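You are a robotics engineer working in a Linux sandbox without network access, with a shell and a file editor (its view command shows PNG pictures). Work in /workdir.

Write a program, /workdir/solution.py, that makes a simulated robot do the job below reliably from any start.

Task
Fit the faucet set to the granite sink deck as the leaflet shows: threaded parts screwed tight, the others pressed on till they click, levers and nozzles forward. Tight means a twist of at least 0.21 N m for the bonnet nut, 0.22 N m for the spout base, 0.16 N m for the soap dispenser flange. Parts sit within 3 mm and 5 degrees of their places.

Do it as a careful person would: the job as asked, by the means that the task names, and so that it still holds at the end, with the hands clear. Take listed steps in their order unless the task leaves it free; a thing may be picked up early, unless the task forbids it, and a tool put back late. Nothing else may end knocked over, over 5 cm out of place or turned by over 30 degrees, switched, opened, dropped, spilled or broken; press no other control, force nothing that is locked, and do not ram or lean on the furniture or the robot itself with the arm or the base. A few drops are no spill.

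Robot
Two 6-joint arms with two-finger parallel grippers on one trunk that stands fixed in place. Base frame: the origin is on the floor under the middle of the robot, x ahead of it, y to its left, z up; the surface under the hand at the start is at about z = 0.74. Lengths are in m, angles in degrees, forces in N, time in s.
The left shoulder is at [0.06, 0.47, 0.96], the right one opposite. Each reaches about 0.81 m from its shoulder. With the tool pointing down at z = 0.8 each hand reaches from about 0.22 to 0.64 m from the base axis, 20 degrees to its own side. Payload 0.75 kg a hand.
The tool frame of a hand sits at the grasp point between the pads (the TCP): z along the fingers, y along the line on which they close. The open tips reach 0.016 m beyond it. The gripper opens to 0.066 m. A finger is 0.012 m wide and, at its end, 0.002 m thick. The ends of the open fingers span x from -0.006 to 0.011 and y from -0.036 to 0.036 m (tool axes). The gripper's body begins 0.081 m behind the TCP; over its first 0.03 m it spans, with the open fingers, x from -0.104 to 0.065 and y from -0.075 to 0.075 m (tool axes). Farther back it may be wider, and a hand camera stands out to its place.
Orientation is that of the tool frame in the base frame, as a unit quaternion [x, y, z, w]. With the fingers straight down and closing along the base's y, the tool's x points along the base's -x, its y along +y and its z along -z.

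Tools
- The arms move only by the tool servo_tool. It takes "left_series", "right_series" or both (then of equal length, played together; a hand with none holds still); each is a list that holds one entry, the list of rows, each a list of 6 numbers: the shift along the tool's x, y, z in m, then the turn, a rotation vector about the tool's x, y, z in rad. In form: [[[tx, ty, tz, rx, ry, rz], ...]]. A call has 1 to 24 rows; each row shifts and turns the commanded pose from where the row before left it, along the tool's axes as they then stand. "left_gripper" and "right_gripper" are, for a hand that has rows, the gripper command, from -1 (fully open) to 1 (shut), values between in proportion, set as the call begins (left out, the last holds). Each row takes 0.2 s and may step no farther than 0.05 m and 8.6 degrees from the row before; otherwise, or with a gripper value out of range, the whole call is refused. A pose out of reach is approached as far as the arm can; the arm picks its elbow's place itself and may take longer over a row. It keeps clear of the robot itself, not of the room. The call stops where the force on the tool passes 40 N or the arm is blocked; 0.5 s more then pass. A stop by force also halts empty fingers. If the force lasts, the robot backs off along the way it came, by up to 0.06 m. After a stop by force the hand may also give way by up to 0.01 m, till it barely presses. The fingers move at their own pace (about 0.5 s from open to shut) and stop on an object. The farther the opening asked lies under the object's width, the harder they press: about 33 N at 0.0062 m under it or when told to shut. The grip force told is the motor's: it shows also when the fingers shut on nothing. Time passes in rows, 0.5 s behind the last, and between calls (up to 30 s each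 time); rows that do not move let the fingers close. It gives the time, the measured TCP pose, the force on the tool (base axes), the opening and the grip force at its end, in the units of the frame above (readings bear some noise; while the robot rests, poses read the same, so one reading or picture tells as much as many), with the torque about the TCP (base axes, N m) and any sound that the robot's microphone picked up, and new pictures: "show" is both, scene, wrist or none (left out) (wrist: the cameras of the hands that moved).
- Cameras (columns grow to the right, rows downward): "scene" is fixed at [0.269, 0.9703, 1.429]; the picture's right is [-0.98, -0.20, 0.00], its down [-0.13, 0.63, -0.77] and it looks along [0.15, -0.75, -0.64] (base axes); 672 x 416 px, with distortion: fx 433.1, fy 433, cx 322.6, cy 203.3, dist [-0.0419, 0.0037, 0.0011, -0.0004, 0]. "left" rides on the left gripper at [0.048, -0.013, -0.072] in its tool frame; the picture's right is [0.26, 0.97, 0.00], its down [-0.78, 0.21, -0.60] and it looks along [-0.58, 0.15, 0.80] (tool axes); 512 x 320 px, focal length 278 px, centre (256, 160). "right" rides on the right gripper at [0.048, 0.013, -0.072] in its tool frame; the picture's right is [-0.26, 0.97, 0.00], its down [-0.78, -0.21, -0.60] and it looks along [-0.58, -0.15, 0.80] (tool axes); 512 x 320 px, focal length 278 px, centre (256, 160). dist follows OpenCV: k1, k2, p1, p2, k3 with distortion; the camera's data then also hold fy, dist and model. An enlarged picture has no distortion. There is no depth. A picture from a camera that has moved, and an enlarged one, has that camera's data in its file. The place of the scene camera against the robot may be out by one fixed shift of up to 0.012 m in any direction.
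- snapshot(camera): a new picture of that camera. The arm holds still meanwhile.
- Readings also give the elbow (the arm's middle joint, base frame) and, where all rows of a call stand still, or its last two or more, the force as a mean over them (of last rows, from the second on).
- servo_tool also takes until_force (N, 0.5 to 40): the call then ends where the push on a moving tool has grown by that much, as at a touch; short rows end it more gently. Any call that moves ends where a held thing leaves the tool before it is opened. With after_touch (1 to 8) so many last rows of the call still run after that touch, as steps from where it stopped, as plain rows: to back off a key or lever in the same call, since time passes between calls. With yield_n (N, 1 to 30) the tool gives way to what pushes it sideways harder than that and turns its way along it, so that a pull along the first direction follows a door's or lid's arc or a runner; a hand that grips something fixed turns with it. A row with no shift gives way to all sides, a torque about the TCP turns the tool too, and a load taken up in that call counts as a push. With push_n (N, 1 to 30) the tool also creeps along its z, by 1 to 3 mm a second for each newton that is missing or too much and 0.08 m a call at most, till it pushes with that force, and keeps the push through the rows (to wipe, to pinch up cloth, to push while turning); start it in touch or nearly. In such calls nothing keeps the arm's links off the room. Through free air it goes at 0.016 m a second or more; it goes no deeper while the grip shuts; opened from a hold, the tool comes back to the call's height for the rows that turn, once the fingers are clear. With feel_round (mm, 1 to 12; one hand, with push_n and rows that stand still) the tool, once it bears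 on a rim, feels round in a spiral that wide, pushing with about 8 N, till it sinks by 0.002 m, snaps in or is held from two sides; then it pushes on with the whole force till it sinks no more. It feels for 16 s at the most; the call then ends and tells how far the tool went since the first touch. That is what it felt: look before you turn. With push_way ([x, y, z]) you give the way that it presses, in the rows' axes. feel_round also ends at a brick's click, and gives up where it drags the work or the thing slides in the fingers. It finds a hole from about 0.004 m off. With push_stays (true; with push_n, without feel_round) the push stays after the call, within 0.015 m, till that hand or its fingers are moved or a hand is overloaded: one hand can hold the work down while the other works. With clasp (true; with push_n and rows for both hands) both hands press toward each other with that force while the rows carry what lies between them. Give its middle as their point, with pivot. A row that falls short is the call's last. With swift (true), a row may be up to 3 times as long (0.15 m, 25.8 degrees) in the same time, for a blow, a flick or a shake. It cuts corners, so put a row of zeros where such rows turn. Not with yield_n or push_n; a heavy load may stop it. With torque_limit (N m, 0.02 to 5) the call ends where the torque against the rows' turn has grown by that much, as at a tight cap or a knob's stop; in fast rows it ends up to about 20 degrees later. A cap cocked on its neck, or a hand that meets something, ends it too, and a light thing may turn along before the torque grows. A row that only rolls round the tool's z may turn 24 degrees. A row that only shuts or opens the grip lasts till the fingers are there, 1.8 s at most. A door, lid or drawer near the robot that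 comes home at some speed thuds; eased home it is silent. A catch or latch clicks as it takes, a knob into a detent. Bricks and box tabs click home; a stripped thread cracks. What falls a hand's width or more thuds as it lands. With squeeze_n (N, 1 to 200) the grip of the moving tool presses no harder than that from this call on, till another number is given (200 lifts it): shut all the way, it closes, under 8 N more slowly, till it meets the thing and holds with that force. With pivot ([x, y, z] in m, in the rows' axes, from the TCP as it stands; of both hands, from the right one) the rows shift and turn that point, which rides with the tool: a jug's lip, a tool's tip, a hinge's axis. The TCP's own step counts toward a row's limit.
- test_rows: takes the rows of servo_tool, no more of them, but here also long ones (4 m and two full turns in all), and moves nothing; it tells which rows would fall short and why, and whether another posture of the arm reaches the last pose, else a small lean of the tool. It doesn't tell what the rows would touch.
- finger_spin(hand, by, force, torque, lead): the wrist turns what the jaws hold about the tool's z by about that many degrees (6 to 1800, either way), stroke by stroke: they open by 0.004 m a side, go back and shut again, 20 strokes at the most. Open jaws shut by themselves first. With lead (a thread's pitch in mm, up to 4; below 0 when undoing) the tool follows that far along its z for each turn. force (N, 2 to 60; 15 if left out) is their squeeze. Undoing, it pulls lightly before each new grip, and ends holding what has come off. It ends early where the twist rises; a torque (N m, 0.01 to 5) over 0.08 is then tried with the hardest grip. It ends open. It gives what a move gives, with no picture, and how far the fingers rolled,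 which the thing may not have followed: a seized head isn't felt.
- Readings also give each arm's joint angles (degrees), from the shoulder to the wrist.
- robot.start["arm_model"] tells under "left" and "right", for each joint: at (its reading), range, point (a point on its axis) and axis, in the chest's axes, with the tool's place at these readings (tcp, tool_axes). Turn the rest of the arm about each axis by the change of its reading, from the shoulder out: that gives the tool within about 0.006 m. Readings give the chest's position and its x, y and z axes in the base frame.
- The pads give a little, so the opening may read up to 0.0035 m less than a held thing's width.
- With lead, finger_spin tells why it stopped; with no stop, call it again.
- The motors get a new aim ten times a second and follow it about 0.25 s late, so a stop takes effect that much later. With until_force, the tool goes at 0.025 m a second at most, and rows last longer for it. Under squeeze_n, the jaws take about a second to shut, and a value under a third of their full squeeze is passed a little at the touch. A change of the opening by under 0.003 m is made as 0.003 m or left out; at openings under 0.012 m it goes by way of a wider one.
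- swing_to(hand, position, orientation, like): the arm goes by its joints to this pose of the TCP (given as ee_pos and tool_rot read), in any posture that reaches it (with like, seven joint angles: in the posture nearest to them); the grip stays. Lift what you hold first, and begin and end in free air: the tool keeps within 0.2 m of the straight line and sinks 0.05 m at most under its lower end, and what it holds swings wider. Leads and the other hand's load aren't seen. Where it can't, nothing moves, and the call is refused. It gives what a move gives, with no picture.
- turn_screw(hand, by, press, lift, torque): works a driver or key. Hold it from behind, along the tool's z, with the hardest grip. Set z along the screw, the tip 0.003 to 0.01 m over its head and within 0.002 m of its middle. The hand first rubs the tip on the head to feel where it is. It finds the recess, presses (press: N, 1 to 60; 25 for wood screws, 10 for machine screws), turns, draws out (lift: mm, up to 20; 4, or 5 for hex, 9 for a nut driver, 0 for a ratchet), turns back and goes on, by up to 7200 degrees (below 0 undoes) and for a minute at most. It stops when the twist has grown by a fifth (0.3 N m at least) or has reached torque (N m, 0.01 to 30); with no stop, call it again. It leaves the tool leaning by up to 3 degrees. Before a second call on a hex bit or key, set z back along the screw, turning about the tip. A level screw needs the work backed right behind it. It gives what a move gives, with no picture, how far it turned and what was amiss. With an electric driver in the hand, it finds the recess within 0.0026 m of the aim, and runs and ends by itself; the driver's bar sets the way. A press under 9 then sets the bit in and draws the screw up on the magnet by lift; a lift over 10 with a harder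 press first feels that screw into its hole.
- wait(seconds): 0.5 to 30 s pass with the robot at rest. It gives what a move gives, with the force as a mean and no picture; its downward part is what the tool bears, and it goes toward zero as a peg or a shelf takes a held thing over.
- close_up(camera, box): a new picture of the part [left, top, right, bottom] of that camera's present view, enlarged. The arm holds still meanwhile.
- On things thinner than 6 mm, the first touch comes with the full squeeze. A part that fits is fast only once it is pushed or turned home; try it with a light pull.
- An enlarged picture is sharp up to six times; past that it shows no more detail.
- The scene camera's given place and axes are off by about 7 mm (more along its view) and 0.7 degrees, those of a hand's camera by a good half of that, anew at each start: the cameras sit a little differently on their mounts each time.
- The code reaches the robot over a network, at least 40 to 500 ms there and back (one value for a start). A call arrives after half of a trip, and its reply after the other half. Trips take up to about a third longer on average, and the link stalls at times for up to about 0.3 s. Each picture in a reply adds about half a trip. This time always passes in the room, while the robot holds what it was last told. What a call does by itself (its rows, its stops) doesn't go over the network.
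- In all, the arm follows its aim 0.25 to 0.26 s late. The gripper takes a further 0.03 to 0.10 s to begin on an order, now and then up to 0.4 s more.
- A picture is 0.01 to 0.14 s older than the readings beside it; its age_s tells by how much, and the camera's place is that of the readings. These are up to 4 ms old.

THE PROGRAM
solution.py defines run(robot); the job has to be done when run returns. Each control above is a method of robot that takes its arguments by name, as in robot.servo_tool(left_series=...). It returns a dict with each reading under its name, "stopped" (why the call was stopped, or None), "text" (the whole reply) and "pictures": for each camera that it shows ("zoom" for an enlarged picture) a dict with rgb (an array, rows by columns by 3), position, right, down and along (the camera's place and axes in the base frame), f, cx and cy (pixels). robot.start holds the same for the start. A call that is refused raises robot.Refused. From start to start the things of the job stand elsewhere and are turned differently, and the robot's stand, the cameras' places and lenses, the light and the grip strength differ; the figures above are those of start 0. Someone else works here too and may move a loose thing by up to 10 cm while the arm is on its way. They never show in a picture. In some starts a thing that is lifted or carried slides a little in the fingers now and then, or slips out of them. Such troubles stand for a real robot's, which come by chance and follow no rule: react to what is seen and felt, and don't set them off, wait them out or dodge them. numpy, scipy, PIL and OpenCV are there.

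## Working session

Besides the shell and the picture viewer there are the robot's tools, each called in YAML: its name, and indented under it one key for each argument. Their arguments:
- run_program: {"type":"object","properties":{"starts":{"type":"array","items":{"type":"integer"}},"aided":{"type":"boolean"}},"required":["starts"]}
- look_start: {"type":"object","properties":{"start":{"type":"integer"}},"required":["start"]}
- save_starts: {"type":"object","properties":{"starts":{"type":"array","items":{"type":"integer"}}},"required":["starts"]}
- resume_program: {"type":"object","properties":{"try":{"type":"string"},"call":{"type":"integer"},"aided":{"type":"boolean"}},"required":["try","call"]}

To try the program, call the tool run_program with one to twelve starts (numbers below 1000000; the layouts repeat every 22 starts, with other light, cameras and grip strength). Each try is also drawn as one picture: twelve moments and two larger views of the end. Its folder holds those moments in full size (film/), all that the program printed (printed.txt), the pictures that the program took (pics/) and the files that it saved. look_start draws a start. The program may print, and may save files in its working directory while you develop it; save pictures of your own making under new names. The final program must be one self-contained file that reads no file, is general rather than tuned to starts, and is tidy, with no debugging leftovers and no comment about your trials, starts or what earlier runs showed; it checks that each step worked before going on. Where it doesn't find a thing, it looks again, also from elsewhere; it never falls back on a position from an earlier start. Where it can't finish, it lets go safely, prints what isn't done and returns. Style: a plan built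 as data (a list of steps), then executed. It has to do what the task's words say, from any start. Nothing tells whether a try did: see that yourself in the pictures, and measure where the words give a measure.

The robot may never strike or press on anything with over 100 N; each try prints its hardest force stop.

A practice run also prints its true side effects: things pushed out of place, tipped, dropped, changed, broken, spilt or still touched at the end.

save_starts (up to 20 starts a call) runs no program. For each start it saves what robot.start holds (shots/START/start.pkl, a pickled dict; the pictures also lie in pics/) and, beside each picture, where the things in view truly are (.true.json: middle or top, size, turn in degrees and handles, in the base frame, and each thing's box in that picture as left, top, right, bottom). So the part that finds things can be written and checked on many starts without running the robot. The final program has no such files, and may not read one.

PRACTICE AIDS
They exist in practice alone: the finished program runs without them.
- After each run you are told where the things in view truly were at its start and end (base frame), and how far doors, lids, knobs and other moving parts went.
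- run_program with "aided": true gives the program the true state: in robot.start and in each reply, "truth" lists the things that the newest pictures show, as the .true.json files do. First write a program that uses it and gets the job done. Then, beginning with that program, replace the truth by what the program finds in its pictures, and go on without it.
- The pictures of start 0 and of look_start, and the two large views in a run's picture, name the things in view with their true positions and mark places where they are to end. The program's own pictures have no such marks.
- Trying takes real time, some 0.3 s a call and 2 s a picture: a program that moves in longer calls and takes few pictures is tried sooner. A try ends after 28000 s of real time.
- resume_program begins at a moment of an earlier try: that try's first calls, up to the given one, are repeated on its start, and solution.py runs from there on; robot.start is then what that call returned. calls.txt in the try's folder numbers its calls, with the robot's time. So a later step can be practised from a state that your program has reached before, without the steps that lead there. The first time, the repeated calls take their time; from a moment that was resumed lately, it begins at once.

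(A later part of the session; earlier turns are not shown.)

run_program:
  starts: [1,2,4,42,61,75,78,83,44,46,49,43]

```text
start 1: the program ran to its end; ended at 4550 s after 1628 calls; force stops 5, the hardest at 40 N; side effects: none; picture: runs/043_start1/film.png
truly, at the start (base frame, m): granite sink deck middle [0.626, 0.106, 0.791], turned -91.0 degrees; red faucet cartridge middle [0.556, -0.235, 0.796], turned -91.0 degrees; handle escutcheon middle [0.396, 0.408, 0.758], turned 118.0 degrees; blue faucet cartridge middle [0.555, -0.291, 0.796], turned -91.0 degrees; handle escutcheon middle [0.435, -0.36, 0.758], turned -175.0 degrees; spout gasket middle [0.439, -0.26, 0.787], turned -91.0 degrees; soap pump middle [0.735, -0.301, 0.748], turned -171.0 degrees; side sprayer middle [0.478, 0.211, 0.754], turned -79.0 degrees; bonnet nut middle [0.366, 0.273, 0.748], turned -64.0 degrees; hot lever handle middle [0.489, 0.269, 0.756], turned -88.0 degrees; red index button middle [0.5, -0.233, 0.779], turned -91.0 degrees; bonnet nut middle [0.501, 0.094, 0.748], turned 143.0 degrees; cold lever handle middle [0.4, -0.049, 0.756], turned -63.0 degrees; blue index button middle [0.499, -0.289, 0.779], turned -91.0 degrees; spout base middle [0.455, -0.155, 0.76], turned 161.0 degrees; gooseneck spout middle [0.676, 0.423, 0.848], turned -90.0 degrees
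truly, at the end (base frame, m): granite sink deck middle [0.6, 0.119, 0.791], turned -84.0 degrees; handle escutcheon middle [0.604, 0.078, 0.826], turned 27.0 degrees; handle escutcheon middle [0.587, 0.238, 0.826], turned -17.0 degrees; soap pump middle [0.622, -0.08, 0.819], turned -102.0 degrees; side sprayer middle [0.607, -0.001, 0.86], turned -85.0 degrees; hot lever handle middle [0.563, 0.236, 0.861], turned -85.0 degrees; red index button middle [0.588, 0.238, 0.879], turned -22.0 degrees; cold lever handle middle [0.581, 0.074, 0.861], turned -81.0 degrees; blue index button middle [0.606, 0.078, 0.879], turned -15.0 degrees; spout base middle [0.596, 0.158, 0.831], turned -156.0 degrees; gooseneck spout middle [0.613, 0.136, 0.778], turned -73.0 degrees; soap dispenser flange middle [0.621, -0.08, 0.82], turned -71.0 degrees; soap pump head middle [0.6, -0.083, 0.858], turned -82.0 degrees; sprayer holder middle [0.613, -0.001, 0.814], turned 143.0 degrees; air gap cover middle [0.579, 0.318, 0.837], turned -134.0 degrees; leaflet middle [0.842, 0.0, 0.873], turned -87.0 degrees
gasket fitted at the spout stud
blue cartridge fitted at the cold valve
red cartridge fitted at the hot valve
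spout base fitted at the spout stud
nut fitted at the cold valve
nut fitted at the hot valve
escutcheon fitted at the cold valve
escutcheon fitted at the hot valve
cold lever fitted at the cold valve
hot lever fitted at the hot valve
blue button fitted at the cold valve
red button fitted at the hot valve
cap fitted at the air gap body
cover fitted at the air gap body
flange fitted at the soap stud
holder fitted at the sprayer hole
pump fitted at the soap stud
pump head fitted at the soap stud
sprayer fitted at the sprayer hole
spout: the arm was stopped on its way
spout: the arm was stopped on its way
spout: the arm was stopped on its way
spout: the arm was stopped on its way
spout: the spout can't be found
spout: the spout can't be found

start 2: the program ran to its end; ended at 2501 s after 1045 calls; force stops 1, the hardest at 48 N; side effects: none; picture: runs/043_start2/film.png
truly, at the start (base frame, m): granite sink deck middle [0.553, 0.005, 0.791], turned -90.0 degrees; red faucet cartridge middle [0.579, -0.278, 0.796], turned -90.0 degrees; handle escutcheon middle [0.337, 0.239, 0.758], turned -99.0 degrees; blue faucet cartridge middle [0.579, -0.334, 0.796], turned -90.0 degrees; handle escutcheon middle [0.435, -0.134, 0.758], turned 49.0 degrees; spout gasket middle [0.462, -0.306, 0.787], turned -90.0 degrees; soap pump middle [0.702, -0.457, 0.748], turned -132.0 degrees; side sprayer middle [0.324, 0.335, 0.754], turned 92.0 degrees; bonnet nut middle [0.381, 0.08, 0.748], turned -111.0 degrees; hot lever handle middle [0.519, 0.503, 0.756], turned -163.0 degrees; red index button middle [0.523, -0.278, 0.779], turned -90.0 degrees; bonnet nut middle [0.34, -0.136, 0.748], turned 109.0 degrees; cold lever handle middle [0.37, -0.415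, 0.756], turned 0.0 degrees; blue index button middle [0.523, -0.334, 0.779], turned -90.0 degrees; spout base middle [0.44, 0.186, 0.76], turned -17.0 degrees; gooseneck spout middle [0.557, 0.34, 0.848], turned -91.0 degrees
truly, at the end (base frame, m): granite sink deck middle [0.532, 0.007, 0.791], turned -82.0 degrees; handle escutcheon middle [0.337, 0.239, 0.758], turned -99.0 degrees; handle escutcheon middle [0.537, -0.033, 0.826], turned 137.0 degrees; soap pump middle [0.561, -0.191, 0.819], turned 175.0 degrees; side sprayer middle [0.324, 0.335, 0.754], turned 92.0 degrees; hot lever handle middle [0.519, 0.503, 0.756], turned -163.0 degrees; red index button middle [0.522, -0.278, 0.779], turned -90.0 degrees; cold lever handle middle [0.513, -0.035, 0.861], turned -83.0 degrees; blue index button middle [0.537, -0.032, 0.879], turned 8.0 degrees; spout base middle [0.526, 0.047, 0.831], turned -49.0 degrees; gooseneck spout middle [0.472, 0.039, 0.923], turned -82.0 degrees; soap dispenser flange middle [0.561, -0.191, 0.82], turned 173.0 degrees; soap pump head middle [0.54, -0.195, 0.858], turned -78.0 degrees; sprayer holder middle [0.549, -0.111, 0.814], turned 143.0 degrees; air gap cover middle [0.503, 0.205, 0.837], turned -129.0 degrees
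gasket fitted at the spout stud
blue cartridge fitted at the cold valve
spout base fitted at the spout stud
nut fitted at the cold valve
escutcheon fitted at the cold valve
cold lever fitted at the cold valve
blue button fitted at the cold valve
cap: the cap is not in the fingers
cap fitted at the air gap body
cover fitted at the air gap body
flange: the flange is not where it was
flange fitted at the soap stud
holder fitted at the sprayer hole
pump fitted at the soap stud
pump head: the pump head lies badly in the fingers
pump head fitted at the soap stud
spout fitted at the spout stud

start 4: the program ran to its end; ended at 1965 s after 565 calls; force stops 0; side effects: none; picture: runs/043_start4/film.png
truly, at the start (base frame, m): granite sink deck middle [0.555, 0.165, 0.791], turned -90.0 degrees; red faucet cartridge middle [0.537, -0.152, 0.796], turned -90.0 degrees; handle escutcheon middle [0.314, 0.493, 0.758], turned 176.0 degrees; blue faucet cartridge middle [0.537, -0.208, 0.796], turned -90.0 degrees; handle escutcheon middle [0.33, -0.099, 0.758], turned -56.0 degrees; spout gasket middle [0.42, -0.18, 0.787], turned -90.0 degrees; soap pump middle [0.625, -0.303, 0.748], turned -112.0 degrees; side sprayer middle [0.377, 0.535, 0.754], turned -156.0 degrees; bonnet nut middle [0.329, 0.414, 0.748], turned -64.0 degrees; hot lever handle middle [0.471, 0.623, 0.756], turned 154.0 degrees; red index button middle [0.481, -0.152, 0.779], turned -90.0 degrees; bonnet nut middle [0.352, 0.04, 0.748], turned 92.0 degrees; cold lever handle middle [0.387, 0.136, 0.756], turned -138.0 degrees; blue index button middle [0.481, -0.208, 0.779], turned -90.0 degrees; spout base middle [0.414, 0.355, 0.76], turned 148.0 degrees; gooseneck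 spout middle [0.607, 0.511, 0.848], turned -91.0 degrees
truly, at the end (base frame, m): granite sink deck middle [0.555, 0.165, 0.791], turned -90.0 degrees; red faucet cartridge middle [0.537, -0.152, 0.796], turned -90.0 degrees; handle escutcheon middle [0.314, 0.493, 0.758], turned 176.0 degrees; handle escutcheon middle [0.554, 0.126, 0.826], turned -65.0 degrees; spout gasket middle [0.42, -0.18, 0.787], turned -90.0 degrees; soap pump middle [0.625, -0.303, 0.748], turned -112.0 degrees; side sprayer middle [0.377, 0.535, 0.754], turned -156.0 degrees; bonnet nut middle [0.329, 0.414, 0.748], turned -64.0 degrees; hot lever handle middle [0.471, 0.623, 0.756], turned 154.0 degrees; red index button middle [0.481, -0.152, 0.779], turned -90.0 degrees; cold lever handle middle [0.531, 0.126, 0.861], turned -91.0 degrees; blue index button middle [0.369, -0.084, 0.749], turned 13.0 degrees; spout base middle [0.414, 0.355, 0.76], turned 148.0 degrees; gooseneck spout middle [0.607, 0.511, 0.848], turned -91.0 degrees; soap dispenser flange middle [0.394, -0.274, 0.752], turned -43.0 degrees; soap pump head middle [0.352, 0.252, 0.751], turned 141.0 degrees
blue cartridge fitted at the cold valve
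nut fitted at the cold valve
escutcheon fitted at the cold valve
cold lever: staged
cold lever fitted at the cold valve
blue button: the arm was stopped on its way
blue button: the blue button is not where it was
blue button: the blue button is not where it was
blue button: the blue button is not where it was
blue button: the blue button is not where it was
blue button: the blue button is not where it was
blue button: the blue button is not where it was
blue button: the blue button is not where it was

start 42: the program ran to its end; ended at 3593 s after 1349 calls; force stops 0; side effects: none; picture: runs/043_start42/film.png
truly, at the start (base frame, m): granite sink deck middle [0.555, 0.065, 0.791], turned -90.0 degrees; red faucet cartridge middle [0.539, -0.243, 0.796], turned -87.0 degrees; handle escutcheon middle [0.395, 0.293, 0.758], turned -104.0 degrees; blue faucet cartridge middle [0.542, -0.299, 0.796], turned -87.0 degrees; handle escutcheon middle [0.432, 0.07, 0.758], turned 121.0 degrees; spout gasket middle [0.424, -0.277, 0.787], turned -87.0 degrees; soap pump middle [0.683, -0.4, 0.748], turned 131.0 degrees; side sprayer middle [0.587, 0.346, 0.787], turned 106.0 degrees; bonnet nut middle [0.321, 0.104, 0.748], turned -10.0 degrees; hot lever handle middle [0.369, 0.378, 0.756], turned -98.0 degrees; red index button middle [0.483, -0.246, 0.779], turned -87.0 degrees; bonnet nut middle [0.466, 0.268, 0.748], turned -174.0 degrees; cold lever handle middle [0.425, 0.191, 0.756], turned 113.0 degrees; blue index button middle [0.486, -0.302, 0.779], turned -87.0 degrees; spout base middle [0.406, -0.013, 0.76], turned 76.0 degrees; gooseneck spout middle [0.635, 0.426, 0.848], turned -98.0 degrees
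truly, at the end (base frame, m): granite sink deck middle [0.533, 0.064, 0.791], turned -92.0 degrees; red faucet cartridge middle [0.536, 0.184, 0.837], turned 11.0 degrees; handle escutcheon middle [0.536, 0.183, 0.826], turned -155.0 degrees; handle escutcheon middle [0.533, 0.024, 0.826], turned 49.0 degrees; spout gasket middle [0.534, 0.103, 0.809], turned -43.0 degrees; soap pump middle [0.528, -0.136, 0.819], turned -82.0 degrees; side sprayer middle [0.524, -0.055, 0.86], turned -92.0 degrees; hot lever handle middle [0.511, 0.183, 0.861], turned -91.0 degrees; red index button middle [0.536, 0.183, 0.879], turned -24.0 degrees; cold lever handle middle [0.508, 0.024, 0.861], turned -90.0 degrees; blue index button middle [0.532, 0.024, 0.879], turned 18.0 degrees; spout base middle [0.534, 0.104, 0.831], turned 62.0 degrees; gooseneck spout middle [0.48, 0.105, 0.923], turned -91.0 degrees; soap dispenser flange middle [0.528, -0.136, 0.82], turned 150.0 degrees; soap pump head middle [0.506, -0.136, 0.858], turned -90.0 degrees; sprayer holder middle [0.53, -0.056, 0.814], turned -180.0 degrees
gasket fitted at the spout stud
blue cartridge fitted at the cold valve
red cartridge fitted at the hot valve
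spout base fitted at the spout stud
nut fitted at the cold valve
nut fitted at the hot valve
escutcheon fitted at the cold valve
escutcheon fitted at the hot valve
cold lever fitted at the cold valve
hot lever fitted at the hot valve
blue button fitted at the cold valve
red button fitted at the hot valve
cap fitted at the air gap body
cover fitted at the air gap body
flange fitted at the soap stud
holder fitted at the sprayer hole
pump fitted at the soap stud
pump head fitted at the soap stud
sprayer fitted at the sprayer hole
spout fitted at the spout stud

start 61: the program ran to its end; ended at 3455 s after 1540 calls; force stops 3, the hardest at 54 N; side effects: none; picture: runs/043_start61/film.png
truly, at the start (base frame, m): granite sink deck middle [0.505, 0.065, 0.791], turned -90.0 degrees; red faucet cartridge middle [0.546, -0.229, 0.796], turned -84.0 degrees; handle escutcheon middle [0.603, 0.512, 0.758], turned 162.0 degrees; blue faucet cartridge middle [0.552, -0.285, 0.796], turned -84.0 degrees; handle escutcheon middle [0.332, -0.314, 0.758], turned 72.0 degrees; spout gasket middle [0.433, -0.269, 0.787], turned -84.0 degrees; soap pump middle [0.405, -0.405, 0.748], turned 97.0 degrees; side sprayer middle [0.253, 0.41, 0.747], turned -72.0 degrees; bonnet nut middle [0.275, 0.255, 0.748], turned -74.0 degrees; hot lever handle middle [0.355, 0.271, 0.756], turned 32.0 degrees; red index button middle [0.491, -0.235, 0.779], turned -84.0 degrees; bonnet nut middle [0.407, 0.156, 0.748], turned 169.0 degrees; cold lever handle middle [0.34, -0.012, 0.756], turned -34.0 degrees; blue index button middle [0.496, -0.291, 0.779], turned -84.0 degrees; spout base middle [0.277, 0.172, 0.76], turned -68.0 degrees; gooseneck spout middle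 [0.495, 0.405, 0.848], turned -91.0 degrees
truly, at the end (base frame, m): granite sink deck middle [0.505, 0.065, 0.791], turned -90.0 degrees; handle escutcheon middle [0.504, 0.186, 0.826], turned 116.0 degrees; handle escutcheon middle [0.504, 0.025, 0.826], turned 163.0 degrees; side sprayer middle [0.498, -0.054, 0.86], turned -92.0 degrees; hot lever handle middle [0.481, 0.185, 0.861], turned -89.0 degrees; red index button middle [0.505, 0.185, 0.879], turned -105.0 degrees; cold lever handle middle [0.48, 0.024, 0.861], turned -87.0 degrees; blue index button middle [0.505, 0.025, 0.879], turned 19.0 degrees; spout base middle [0.505, 0.105, 0.831], turned -40.0 degrees; gooseneck spout middle [0.451, 0.106, 0.923], turned -91.0 degrees; soap dispenser flange middle [0.504, -0.135, 0.82], turned -98.0 degrees; soap pump head middle [0.483, -0.135, 0.858], turned -89.0 degrees; sprayer holder middle [0.504, -0.055, 0.814], turned 57.0 degrees; air gap cover middle [0.506, 0.265, 0.837], turned 47.0 degrees
gasket: the gasket is not in the fingers
gasket fitted at the spout stud
blue cartridge fitted at the cold valve
red cartridge fitted at the hot valve
spout base fitted at the spout stud
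nut fitted at the cold valve
nut fitted at the hot valve
escutcheon fitted at the cold valve
escutcheon fitted at the hot valve
cold lever fitted at the cold valve
hot lever fitted at the hot valve
blue button fitted at the cold valve
red button fitted at the hot valve
cap fitted at the air gap body
cover fitted at the air gap body
flange fitted at the soap stud
holder fitted at the sprayer hole
pump fitted at the soap stud
pump head fitted at the soap stud
sprayer: the fingers met something on their way to the sprayer
sprayer: the fingers met something on their way to the sprayer
sprayer: the fingers met something on their way to the sprayer
sprayer fitted at the sprayer hole
spout fitted at the spout stud

start 75: the program ran to its end; ended at 4445 s after 2697 calls; force stops 0; side effects: none; picture: runs/043_start75/film.png
truly, at the start (base frame, m): granite sink deck middle [0.605, 0.065, 0.791], turned -90.0 degrees; red faucet cartridge middle [0.567, -0.302, 0.796], turned -88.0 degrees; handle escutcheon middle [0.336, 0.316, 0.758], turned 128.0 degrees; blue faucet cartridge middle [0.569, -0.358, 0.796], turned -88.0 degrees; handle escutcheon middle [0.338, -0.155, 0.758], turned -29.0 degrees; spout gasket middle [0.451, -0.335, 0.787], turned -88.0 degrees; soap pump middle [0.688, -0.33, 0.748], turned 139.0 degrees; side sprayer middle [0.438, 0.283, 0.755], turned 22.0 degrees; bonnet nut middle [0.426, 0.247, 0.748], turned 169.0 degrees; hot lever handle middle [0.536, 0.334, 0.756], turned -90.0 degrees; red index button middle [0.511, -0.304, 0.779], turned -88.0 degrees; bonnet nut middle [0.475, -0.065, 0.748], turned -138.0 degrees; cold lever handle middle [0.297, -0.022, 0.756], turned -179.0 degrees; blue index button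 middle [0.513, -0.36, 0.779], turned -88.0 degrees; spout base middle [0.49, 0.141, 0.76], turned 45.0 degrees; gooseneck spout middle [0.63, 0.436, 0.848], turned -95.0 degrees
truly, at the end (base frame, m): granite sink deck middle [0.605, 0.065, 0.791], turned -90.0 degrees; handle escutcheon middle [0.605, 0.186, 0.826], turned -147.0 degrees; handle escutcheon middle [0.604, 0.025, 0.826], turned -12.0 degrees; spout gasket middle [0.606, 0.105, 0.809], turned 70.0 degrees; soap pump middle [0.688, -0.33, 0.748], turned 139.0 degrees; side sprayer middle [0.435, 0.282, 0.754], turned -14.0 degrees; hot lever handle middle [0.581, 0.185, 0.861], turned -89.0 degrees; red index button middle [0.51, -0.304, 0.779], turned -88.0 degrees; cold lever handle middle [0.58, 0.025, 0.861], turned -90.0 degrees; blue index button middle [0.512, -0.36, 0.779], turned -88.0 degrees; spout base middle [0.605, 0.105, 0.831], turned 12.0 degrees; gooseneck spout middle [0.63, 0.436, 0.848], turned -95.0 degrees; soap dispenser flange middle [0.361, -0.29, 0.752], turned -142.0 degrees; sprayer holder middle [0.451, -0.227, 0.76], turned -26.0 degrees; air gap cap middle [0.465, -0.142, 0.749], turned -151.0 degrees
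gasket fitted at the spout stud
blue cartridge fitted at the cold valve
red cartridge fitted at the hot valve
spout base fitted at the spout stud
nut fitted at the cold valve
nut fitted at the hot valve
escutcheon fitted at the cold valve
escutcheon fitted at the hot valve
cold lever fitted at the cold valve
hot lever: the hot lever does not sit right
hot lever: the hot lever does not sit right
hot lever: the hot lever does not sit right
hot lever: the hot lever does not sit right
hot lever fitted at the hot valve

start 78: the program ran to its end; ended at 4064 s after 1716 calls; force stops 0; side effects: none; picture: runs/043_start78/film.png
truly, at the start (base frame, m): granite sink deck middle [0.555, -0.085, 0.791], turned -90.0 degrees; red faucet cartridge middle [0.558, -0.44, 0.796], turned -91.0 degrees; handle escutcheon middle [0.439, -0.115, 0.758], turned 168.0 degrees; blue faucet cartridge middle [0.557, -0.496, 0.796], turned -91.0 degrees; handle escutcheon middle [0.337, -0.23, 0.758], turned 118.0 degrees; spout gasket middle [0.441, -0.466, 0.787], turned -91.0 degrees; soap pump middle [0.659, -0.287, 0.748], turned -161.0 degrees; side sprayer middle [0.58, 0.227, 0.754], turned 135.0 degrees; bonnet nut middle [0.338, 0.064, 0.748], turned 96.0 degrees; hot lever handle middle [0.447, 0.137, 0.756], turned 3.0 degrees; red index button middle [0.502, -0.439, 0.779], turned -91.0 degrees; bonnet nut middle [0.656, -0.067, 0.748], turned 127.0 degrees; cold lever handle middle [0.411, -0.215, 0.756], turned -11.0 degrees; blue index button middle [0.501, -0.495, 0.779], turned -91.0 degrees; spout base middle [0.311, 0.269, 0.76], turned -94.0 degrees; gooseneck spout middle [0.524, 0.296, 0.848], turned -89.0 degrees
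truly, at the end (base frame, m): granite sink deck middle [0.523, -0.095, 0.791], turned -99.0 degrees; handle escutcheon middle [0.517, -0.135, 0.826], turned 32.0 degrees; handle escutcheon middle [0.54, 0.023, 0.826], turned -149.0 degrees; spout gasket middle [0.528, -0.056, 0.809], turned 3.0 degrees; soap pump middle [0.493, -0.292, 0.819], turned 88.0 degrees; side sprayer middle [0.499, -0.213, 0.86], turned -100.0 degrees; hot lever handle middle [0.517, 0.027, 0.861], turned -98.0 degrees; red index button middle [0.541, 0.024, 0.879], turned -117.0 degrees; cold lever handle middle [0.493, -0.131, 0.861], turned -99.0 degrees; blue index button middle [0.517, -0.135, 0.879], turned 36.0 degrees; spout base middle [0.529, -0.055, 0.831], turned 121.0 degrees; gooseneck spout middle [0.475, -0.047, 0.923], turned -99.0 degrees; soap dispenser flange middle [0.493, -0.293, 0.82], turned -143.0 degrees; soap pump head middle [0.472, -0.291, 0.858], turned -96.0 degrees; sprayer holder middle [0.505, -0.214, 0.814], turned -44.0 degrees; air gap cover middle [0.553, 0.103, 0.837], turned 55.0 degrees
gasket: the gasket is not in the fingers
gasket fitted at the spout stud
blue cartridge fitted at the cold valve
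red cartridge fitted at the hot valve
spout base fitted at the spout stud
nut: the escutcheon is not where it was
nut fitted at the cold valve
nut fitted at the hot valve
escutcheon fitted at the cold valve
escutcheon fitted at the hot valve
cold lever: the cold lever lies badly in the fingers
cold lever: the cold lever is not in the fingers
cold lever fitted at the cold valve
hot lever fitted at the hot valve
blue button fitted at the cold valve
red button fitted at the hot valve
cap fitted at the air gap body
cover fitted at the air gap body
flange fitted at the soap stud
holder fitted at the sprayer hole
pump fitted at the soap stud
pump head: the pump head is not in the fingers
pump head fitted at the soap stud
sprayer fitted at the sprayer hole
spout fitted at the spout stud

start 83: the program ran to its end; ended at 2850 s after 1155 calls; force stops 6, the hardest at 42 N; side effects: none; picture: runs/043_start83/film.png
truly, at the start (base frame, m): granite sink deck middle [0.505, 0.065, 0.791], turned -90.0 degrees; red faucet cartridge middle [0.546, -0.229, 0.796], turned -84.0 degrees; handle escutcheon middle [0.603, 0.512, 0.758], turned 162.0 degrees; blue faucet cartridge middle [0.552, -0.285, 0.796], turned -84.0 degrees; handle escutcheon middle [0.332, -0.314, 0.758], turned 72.0 degrees; spout gasket middle [0.433, -0.269, 0.787], turned -84.0 degrees; soap pump middle [0.405, -0.405, 0.748], turned 97.0 degrees; side sprayer middle [0.253, 0.41, 0.747], turned -72.0 degrees; bonnet nut middle [0.275, 0.255, 0.748], turned -74.0 degrees; hot lever handle middle [0.355, 0.271, 0.756], turned 32.0 degrees; red index button middle [0.491, -0.235, 0.779], turned -84.0 degrees; bonnet nut middle [0.407, 0.156, 0.748], turned 169.0 degrees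; cold lever handle middle [0.34, -0.012, 0.756], turned -34.0 degrees; blue index button middle [0.496, -0.291, 0.779], turned -84.0 degrees; spout base middle [0.277, 0.172, 0.76], turned -68.0 degrees; gooseneck spout middle [0.495, 0.405, 0.848], turned -91.0 degrees
truly, at the end (base frame, m): granite sink deck middle [0.48, 0.08, 0.791], turned -83.0 degrees; handle escutcheon middle [0.465, 0.2, 0.826], turned -132.0 degrees; handle escutcheon middle [0.485, 0.041, 0.826], turned 168.0 degrees; side sprayer middle [0.489, -0.041, 0.86], turned -72.0 degrees; hot lever handle middle [0.442, 0.196, 0.861], turned -81.0 degrees; red index button middle [0.466, 0.2, 0.879], turned -103.0 degrees; cold lever handle middle [0.461, 0.038, 0.861], turned -83.0 degrees; blue index button middle [0.485, 0.041, 0.879], turned 11.0 degrees; gooseneck spout middle [0.635, -0.019, 0.76], turned 2.0 degrees; soap pump head middle [0.483, -0.121, 0.858], turned -83.0 degrees; sprayer holder middle [0.495, -0.039, 0.814], turned 96.0 degrees; air gap cover middle [0.457, 0.279, 0.837], turned 57.0 degrees
gasket fitted at the spout stud
blue cartridge fitted at the cold valve
red cartridge fitted at the hot valve
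spout base fitted at the spout stud
nut fitted at the cold valve
nut fitted at the hot valve
escutcheon fitted at the cold valve
escutcheon fitted at the hot valve
cold lever fitted at the cold valve
hot lever fitted at the hot valve
blue button fitted at the cold valve
red button fitted at the hot valve
cap fitted at the air gap body
cover fitted at the air gap body
flange fitted at the soap stud
holder fitted at the sprayer hole
pump fitted at the soap stud
pump head fitted at the soap stud
sprayer: the arm was stopped on its way
sprayer fitted at the sprayer hole
spout: the spout lies badly in the fingers
spout: the arm was stopped on its way
spout: the arm was stopped on its way
spout: the arm was stopped on its way
spout: the arm was stopped on its way
spout: the arm was stopped on its way
spout: the spout can't be found
spout: there is no way to get at the spout

start 44: the program ran to its end; ended at 3891 s after 1512 calls; force stops 7, the hardest at 44 N; side effects: fs spout is still touched; picture: runs/043_start44/film.png
truly, at the start (base frame, m): granite sink deck middle [0.615, 0.182, 0.791], turned 91.0 degrees; red faucet cartridge middle [0.498, -0.139, 0.796], turned -86.0 degrees; handle escutcheon middle [0.33, 0.446, 0.758], turned -55.0 degrees; blue faucet cartridge middle [0.502, -0.195, 0.796], turned -86.0 degrees; handle escutcheon middle [0.309, -0.009, 0.758], turned 180.0 degrees; spout gasket middle [0.383, -0.174, 0.787], turned -86.0 degrees; soap pump middle [0.468, -0.317, 0.748], turned 33.0 degrees; side sprayer middle [0.343, 0.552, 0.754], turned 39.0 degrees; bonnet nut middle [0.482, 0.012, 0.748], turned 140.0 degrees; hot lever handle middle [0.409, 0.396, 0.756], turned 167.0 degrees; red index button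 middle [0.442, -0.143, 0.779], turned -86.0 degrees; bonnet nut middle [0.378, 0.0, 0.748], turned -85.0 degrees; cold lever handle middle [0.455, 0.124, 0.756], turned 143.0 degrees; blue index button middle [0.446, -0.199, 0.779], turned -86.0 degrees; spout base middle [0.368, 0.254, 0.76], turned 39.0 degrees; gooseneck spout middle [0.585, 0.524, 0.848], turned -88.0 degrees
truly, at the end (base frame, m): granite sink deck middle [0.533, 0.192, 0.791], turned 65.0 degrees; handle escutcheon middle [0.55, 0.229, 0.826], turned 159.0 degrees; handle escutcheon middle [0.482, 0.083, 0.826], turned -104.0 degrees; spout gasket middle [0.516, 0.155, 0.809], turned -109.0 degrees; soap pump middle [0.618, 0.373, 0.819], turned 156.0 degrees; side sprayer middle [0.589, 0.298, 0.86], turned 60.0 degrees; hot lever handle middle [0.504, 0.073, 0.861], turned 64.0 degrees; red index button middle [0.482, 0.083, 0.879], turned -109.0 degrees; cold lever handle middle [0.572, 0.218, 0.861], turned 64.0 degrees; blue index button middle [0.55, 0.228, 0.879], turned -10.0 degrees; spout base middle [0.516, 0.156, 0.831], turned -40.0 degrees; gooseneck spout middle [0.506, 0.167, 0.813], turned 47.0 degrees; soap dispenser flange middle [0.617, 0.373, 0.82], turned -17.0 degrees; soap pump head middle [0.637, 0.365, 0.858], turned 66.0 degrees; sprayer holder middle [0.584, 0.301, 0.814], turned -80.0 degrees; air gap cover middle [0.448, 0.011, 0.837], turned -95.0 degrees
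gasket: the gasket is not in the fingers
gasket: the gasket lies badly in the fingers
gasket fitted at the spout stud
blue cartridge fitted at the cold valve
red cartridge fitted at the hot valve
spout base fitted at the spout stud
nut: the nut is not where it was
nut fitted at the cold valve
nut fitted at the hot valve
escutcheon fitted at the cold valve
escutcheon fitted at the hot valve
cold lever fitted at the cold valve
hot lever fitted at the hot valve
blue button fitted at the cold valve
red button fitted at the hot valve
cap fitted at the air gap body
cover fitted at the air gap body
flange fitted at the soap stud
holder fitted at the sprayer hole
pump fitted at the soap stud
pump head fitted at the soap stud
sprayer fitted at the sprayer hole
spout: the arm was stopped on its way
spout: the arm was stopped on its way
spout: the arm was stopped on its way
spout: the spout is not where it was
spout: the deck is not where it was
spout: there is no way to get at the spout
spout: there is no way to get at the spout
spout: the arm was stopped on its way
the arm was stopped on its way
the arm was stopped on its way

start 46: the program ran to its end; ended at 3003 s after 1280 calls; force stops 1, the hardest at 41 N; side effects: none; picture: runs/043_start46/film.png
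truly, at the start (base frame, m): granite sink deck middle [0.553, 0.005, 0.791], turned -90.0 degrees; red faucet cartridge middle [0.579, -0.278, 0.796], turned -90.0 degrees; handle escutcheon middle [0.337, 0.239, 0.758], turned -99.0 degrees; blue faucet cartridge middle [0.579, -0.334, 0.796], turned -90.0 degrees; handle escutcheon middle [0.435, -0.134, 0.758], turned 49.0 degrees; spout gasket middle [0.462, -0.306, 0.787], turned -90.0 degrees; soap pump middle [0.702, -0.457, 0.748], turned -132.0 degrees; side sprayer middle [0.324, 0.335, 0.754], turned 92.0 degrees; bonnet nut middle [0.381, 0.08, 0.748], turned -111.0 degrees; hot lever handle middle [0.519, 0.503, 0.756], turned -163.0 degrees; red index button middle [0.523, -0.278, 0.779], turned -90.0 degrees; bonnet nut middle [0.34, -0.136, 0.748], turned 109.0 degrees; cold lever handle middle [0.37, -0.415, 0.756], turned 0.0 degrees; blue index button middle [0.523, -0.334, 0.779], turned -90.0 degrees; spout base middle [0.44, 0.186, 0.76], turned -17.0 degrees; gooseneck spout middle [0.557, 0.34, 0.848], turned -91.0 degrees
truly, at the end (base frame, m): granite sink deck middle [0.53, 0.01, 0.791], turned -82.0 degrees; handle escutcheon middle [0.535, -0.031, 0.826], turned 134.0 degrees; soap pump middle [0.558, -0.188, 0.819], turned 174.0 degrees; side sprayer middle [0.54, -0.109, 0.86], turned -83.0 degrees; cold lever handle middle [0.511, -0.033, 0.861], turned -83.0 degrees; blue index button middle [0.535, -0.03, 0.879], turned 7.0 degrees; gooseneck spout middle [0.471, 0.042, 0.922], turned -83.0 degrees; soap dispenser flange middle [0.557, -0.188, 0.82], turned -159.0 degrees; soap pump head middle [0.536, -0.191, 0.858], turned -83.0 degrees; sprayer holder middle [0.546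, -0.109, 0.814], turned 163.0 degrees
gasket: the gasket does not go on
gasket fitted at the spout stud
blue cartridge fitted at the cold valve
red cartridge fitted at the hot valve
spout base fitted at the spout stud
nut fitted at the cold valve
nut fitted at the hot valve
escutcheon fitted at the cold valve
escutcheon fitted at the hot valve
cold lever fitted at the cold valve
hot lever fitted at the hot valve
blue button fitted at the cold valve
red button fitted at the hot valve
cap fitted at the air gap body
cover fitted at the air gap body
flange fitted at the soap stud
holder fitted at the sprayer hole
pump fitted at the soap stud
pump head fitted at the soap stud
sprayer fitted at the sprayer hole
spout fitted at the spout stud

start 49: the program ran to its end; ended at 3070 s after 1190 calls; force stops 0; side effects: none; picture: runs/043_start49/film.png
truly, at the start (base frame, m): granite sink deck middle [0.505, 0.015, 0.791], turned -90.0 degrees; red faucet cartridge middle [0.465, -0.344, 0.796], turned -89.0 degrees; handle escutcheon middle [0.403, 0.269, 0.758], turned -95.0 degrees; blue faucet cartridge middle [0.466, -0.4, 0.796], turned -89.0 degrees; handle escutcheon middle [0.317, -0.155, 0.758], turned -50.0 degrees; spout gasket middle [0.349, -0.375, 0.787], turned -89.0 degrees; soap pump middle [0.301, -0.265, 0.748], turned -162.0 degrees; side sprayer middle [0.453, 0.48, 0.754], turned -23.0 degrees; bonnet nut middle [0.299, 0.4, 0.748], turned 59.0 degrees; hot lever handle middle [0.38, 0.18, 0.756], turned -171.0 degrees; red index button middle [0.409, -0.345, 0.779], turned -89.0 degrees; bonnet nut middle [0.279, -0.079, 0.748], turned 92.0 degrees; cold lever handle middle [0.402, -0.096, 0.756], turned 180.0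 degrees; blue index button middle [0.41, -0.401, 0.779], turned -89.0 degrees; spout base middle [0.301, 0.222, 0.76], turned 43.0 degrees; gooseneck spout middle [0.494, 0.36, 0.848], turned -90.0 degrees
truly, at the end (base frame, m): granite sink deck middle [0.469, 0.018, 0.791], turned -77.0 degrees; handle escutcheon middle [0.442, 0.135, 0.826], turned -64.0 degrees; handle escutcheon middle [0.477, -0.021, 0.826], turned -122.0 degrees; spout gasket middle [0.46, 0.056, 0.809], turned -108.0 degrees; soap pump middle [0.513, -0.176, 0.819], turned -170.0 degrees; side sprayer middle [0.49, -0.099, 0.86], turned -78.0 degrees; hot lever handle middle [0.418, 0.131, 0.861], turned -79.0 degrees; red index button middle [0.442, 0.135, 0.879], turned 41.0 degrees; cold lever handle middle [0.453, -0.025, 0.861], turned -79.0 degrees; blue index button middle [0.477, -0.021, 0.879], turned -110.0 degrees; spout base middle [0.46, 0.057, 0.831], turned 4.0 degrees; gooseneck spout middle [0.407, 0.046, 0.923], turned -78.0 degrees; soap dispenser flange middle [0.513, -0.177, 0.82], turned 67.0 degrees; soap pump head middle [0.492, -0.182, 0.858], turned -76.0 degrees; sprayer holder middle [0.495, -0.099, 0.814], turned -85.0 degrees; air gap cover middle [0.424, 0.213, 0.837], turned 39.0 degrees
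gasket fitted at the spout stud
blue cartridge fitted at the cold valve
red cartridge fitted at the hot valve
spout base fitted at the spout stud
nut: the nut is not in the fingers
nut fitted at the cold valve
nut fitted at the hot valve
escutcheon fitted at the cold valve
escutcheon fitted at the hot valve
cold lever fitted at the cold valve
hot lever fitted at the hot valve
blue button fitted at the cold valve
red button fitted at the hot valve
cap fitted at the air gap body
cover fitted at the air gap body
flange fitted at the soap stud
holder fitted at the sprayer hole
pump fitted at the soap stud
pump head: the arm was stopped on its way
pump head fitted at the soap stud
sprayer: the sprayer is not in the fingers
sprayer fitted at the sprayer hole
spout fitted at the spout stud

start 43: the program ran to its end; ended at 2951 s after 1197 calls; force stops 0; side effects: none; picture: runs/043_start43/film.png
truly, at the start (base frame, m): granite sink deck middle [0.555, -0.035, 0.791], turned -90.0 degrees; red faucet cartridge middle [0.535, -0.347, 0.796], turned -93.0 degrees; handle escutcheon middle [0.603, 0.447, 0.758], turned -123.0 degrees; blue faucet cartridge middle [0.532, -0.403, 0.796], turned -93.0 degrees; handle escutcheon middle [0.445, 0.034, 0.758], turned 23.0 degrees; spout gasket middle [0.417, -0.369, 0.787], turned -93.0 degrees; soap pump middle [0.518, -0.486, 0.748], turned 113.0 degrees; side sprayer middle [0.385, 0.387, 0.754], turned 132.0 degrees; bonnet nut middle [0.44, -0.148, 0.748], turned -140.0 degrees; hot lever handle middle [0.294, 0.312, 0.756], turned -148.0 degrees; red index button middle [0.479, -0.344, 0.779], turned -93.0 degrees; bonnet nut middle [0.383, -0.039, 0.748], turned -80.0 degrees; cold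 lever handle middle [0.358, -0.191, 0.756], turned -28.0 degrees; blue index button middle [0.476, -0.4, 0.779], turned -93.0 degrees; spout base middle [0.414, 0.138, 0.76], turned 152.0 degrees; gooseneck spout middle [0.544, 0.31, 0.848], turned -90.0 degrees
truly, at the end (base frame, m): granite sink deck middle [0.514, -0.033, 0.791], turned -75.0 degrees; handle escutcheon middle [0.485, 0.083, 0.826], turned -106.0 degrees; handle escutcheon middle [0.524, -0.071, 0.826], turned 67.0 degrees; side sprayer middle [0.538, -0.15, 0.859], turned -76.0 degrees; hot lever handle middle [0.46, 0.078, 0.861], turned -77.0 degrees; red index button middle [0.484, 0.083, 0.879], turned 6.0 degrees; cold lever handle middle [0.501, -0.077, 0.861], turned -77.0 degrees; blue index button middle [0.525, -0.071, 0.879], turned 31.0 degrees; spout base middle [0.504, 0.006, 0.831], turned 67.0 degrees; gooseneck spout middle [0.452, -0.007, 0.923], turned -76.0 degrees; soap dispenser flange middle [0.565, -0.226, 0.82], turned -39.0 degrees; soap pump head middle [0.545, -0.232, 0.858], turned -74.0 degrees; sprayer holder middle [0.545, -0.149, 0.814], turned -42.0 degrees; air gap cover middle [0.464, 0.161, 0.837], turned 157.0 degrees
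gasket fitted at the spout stud
blue cartridge fitted at the cold valve
red cartridge fitted at the hot valve
spout base fitted at the spout stud
nut: the nut is not where it was
nut fitted at the cold valve
nut fitted at the hot valve
escutcheon fitted at the cold valve
escutcheon fitted at the hot valve
cold lever fitted at the cold valve
hot lever fitted at the hot valve
blue button fitted at the cold valve
red button fitted at the hot valve
cap fitted at the air gap body
cover fitted at the air gap body
flange fitted at the soap stud
holder fitted at the sprayer hole
pump fitted at the soap stud
pump head fitted at the soap stud
sprayer: the fingers met something on their way to the sprayer
sprayer: the fingers met something on their way to the sprayer
sprayer fitted at the sprayer hole
spout fitted at the spout stud
```

```bash
cd /workdir
cat tmp/seg.py; for s in 1 83 44; do echo == $s; grep -n "STEP.*spout$\|STEP 19\|spout:" runs/043_start$s/out.txt | head -20; done; ls runs/043_start83
```

```text
import sys,re
d,a,b=sys.argv[1],int(sys.argv[2]),int(sys.argv[3]);w=int(sys.argv[4]) if len(sys.argv)>4 else 170
n=0
for l in open(f'/workdir/runs/{d}/out.txt'):
    m=re.match(r'(\d+) t',l)
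    if m:n=int(m[1])
    if a<=n<=b: print(l.rstrip()[:w])
== 1
1618:STEP 19 spout #1261 t3019
1870:STEP 19 spout #1458 t3742
1962:STEP 19 spout #1545 t4149
2051:STEP 19 spout #1627 t4550
== 83
1192:STEP 19 spout #948 t2100
1386:STEP 19 spout #1093 t2556
1450:STEP 19 spout #1150 t2812
== 44
1502:STEP 19 spout #1189 t2737
1568:STEP 19 spout #1244 t2902
1608:STEP 19 spout #1279 t3043
1804:STEP 19 spout #1428 t3564
1843:STEP 19 spout #1462 t3703
1880:STEP 19 spout #1495 t3831
cal.pkl
calls.txt
errors.pkl
film
film.png
log.pkl
out.txt
pics
printed.txt
sheet00.jpg
sheet01.jpg
sheet02.jpg
sheet03.jpg
sheet04.jpg
sheet05.jpg
sheet06.jpg
sheet07.jpg
snap_0_61.pkl
snap_10_536.pkl
snap_11_562.pkl
snap_12_603.pkl
snap_13_627.pkl
snap_14_681.pkl
snap_15_754.pkl
snap_16_775.pkl
snap_17_805.pkl
snap_18_855.pkl
snap_18_893.pkl
snap_19_1093.pkl
snap_19_1150.pkl
snap_19_948.pkl
snap_1_110.pkl
snap_2_139.pkl
snap_3_185.pkl
snap_4_250.pkl
snap_5_352.pkl
snap_6_423.pkl
snap_7_452.pkl
snap_8_482.pkl
snap_9_509.pkl
solution.py
steps.txt
things.pkl
```

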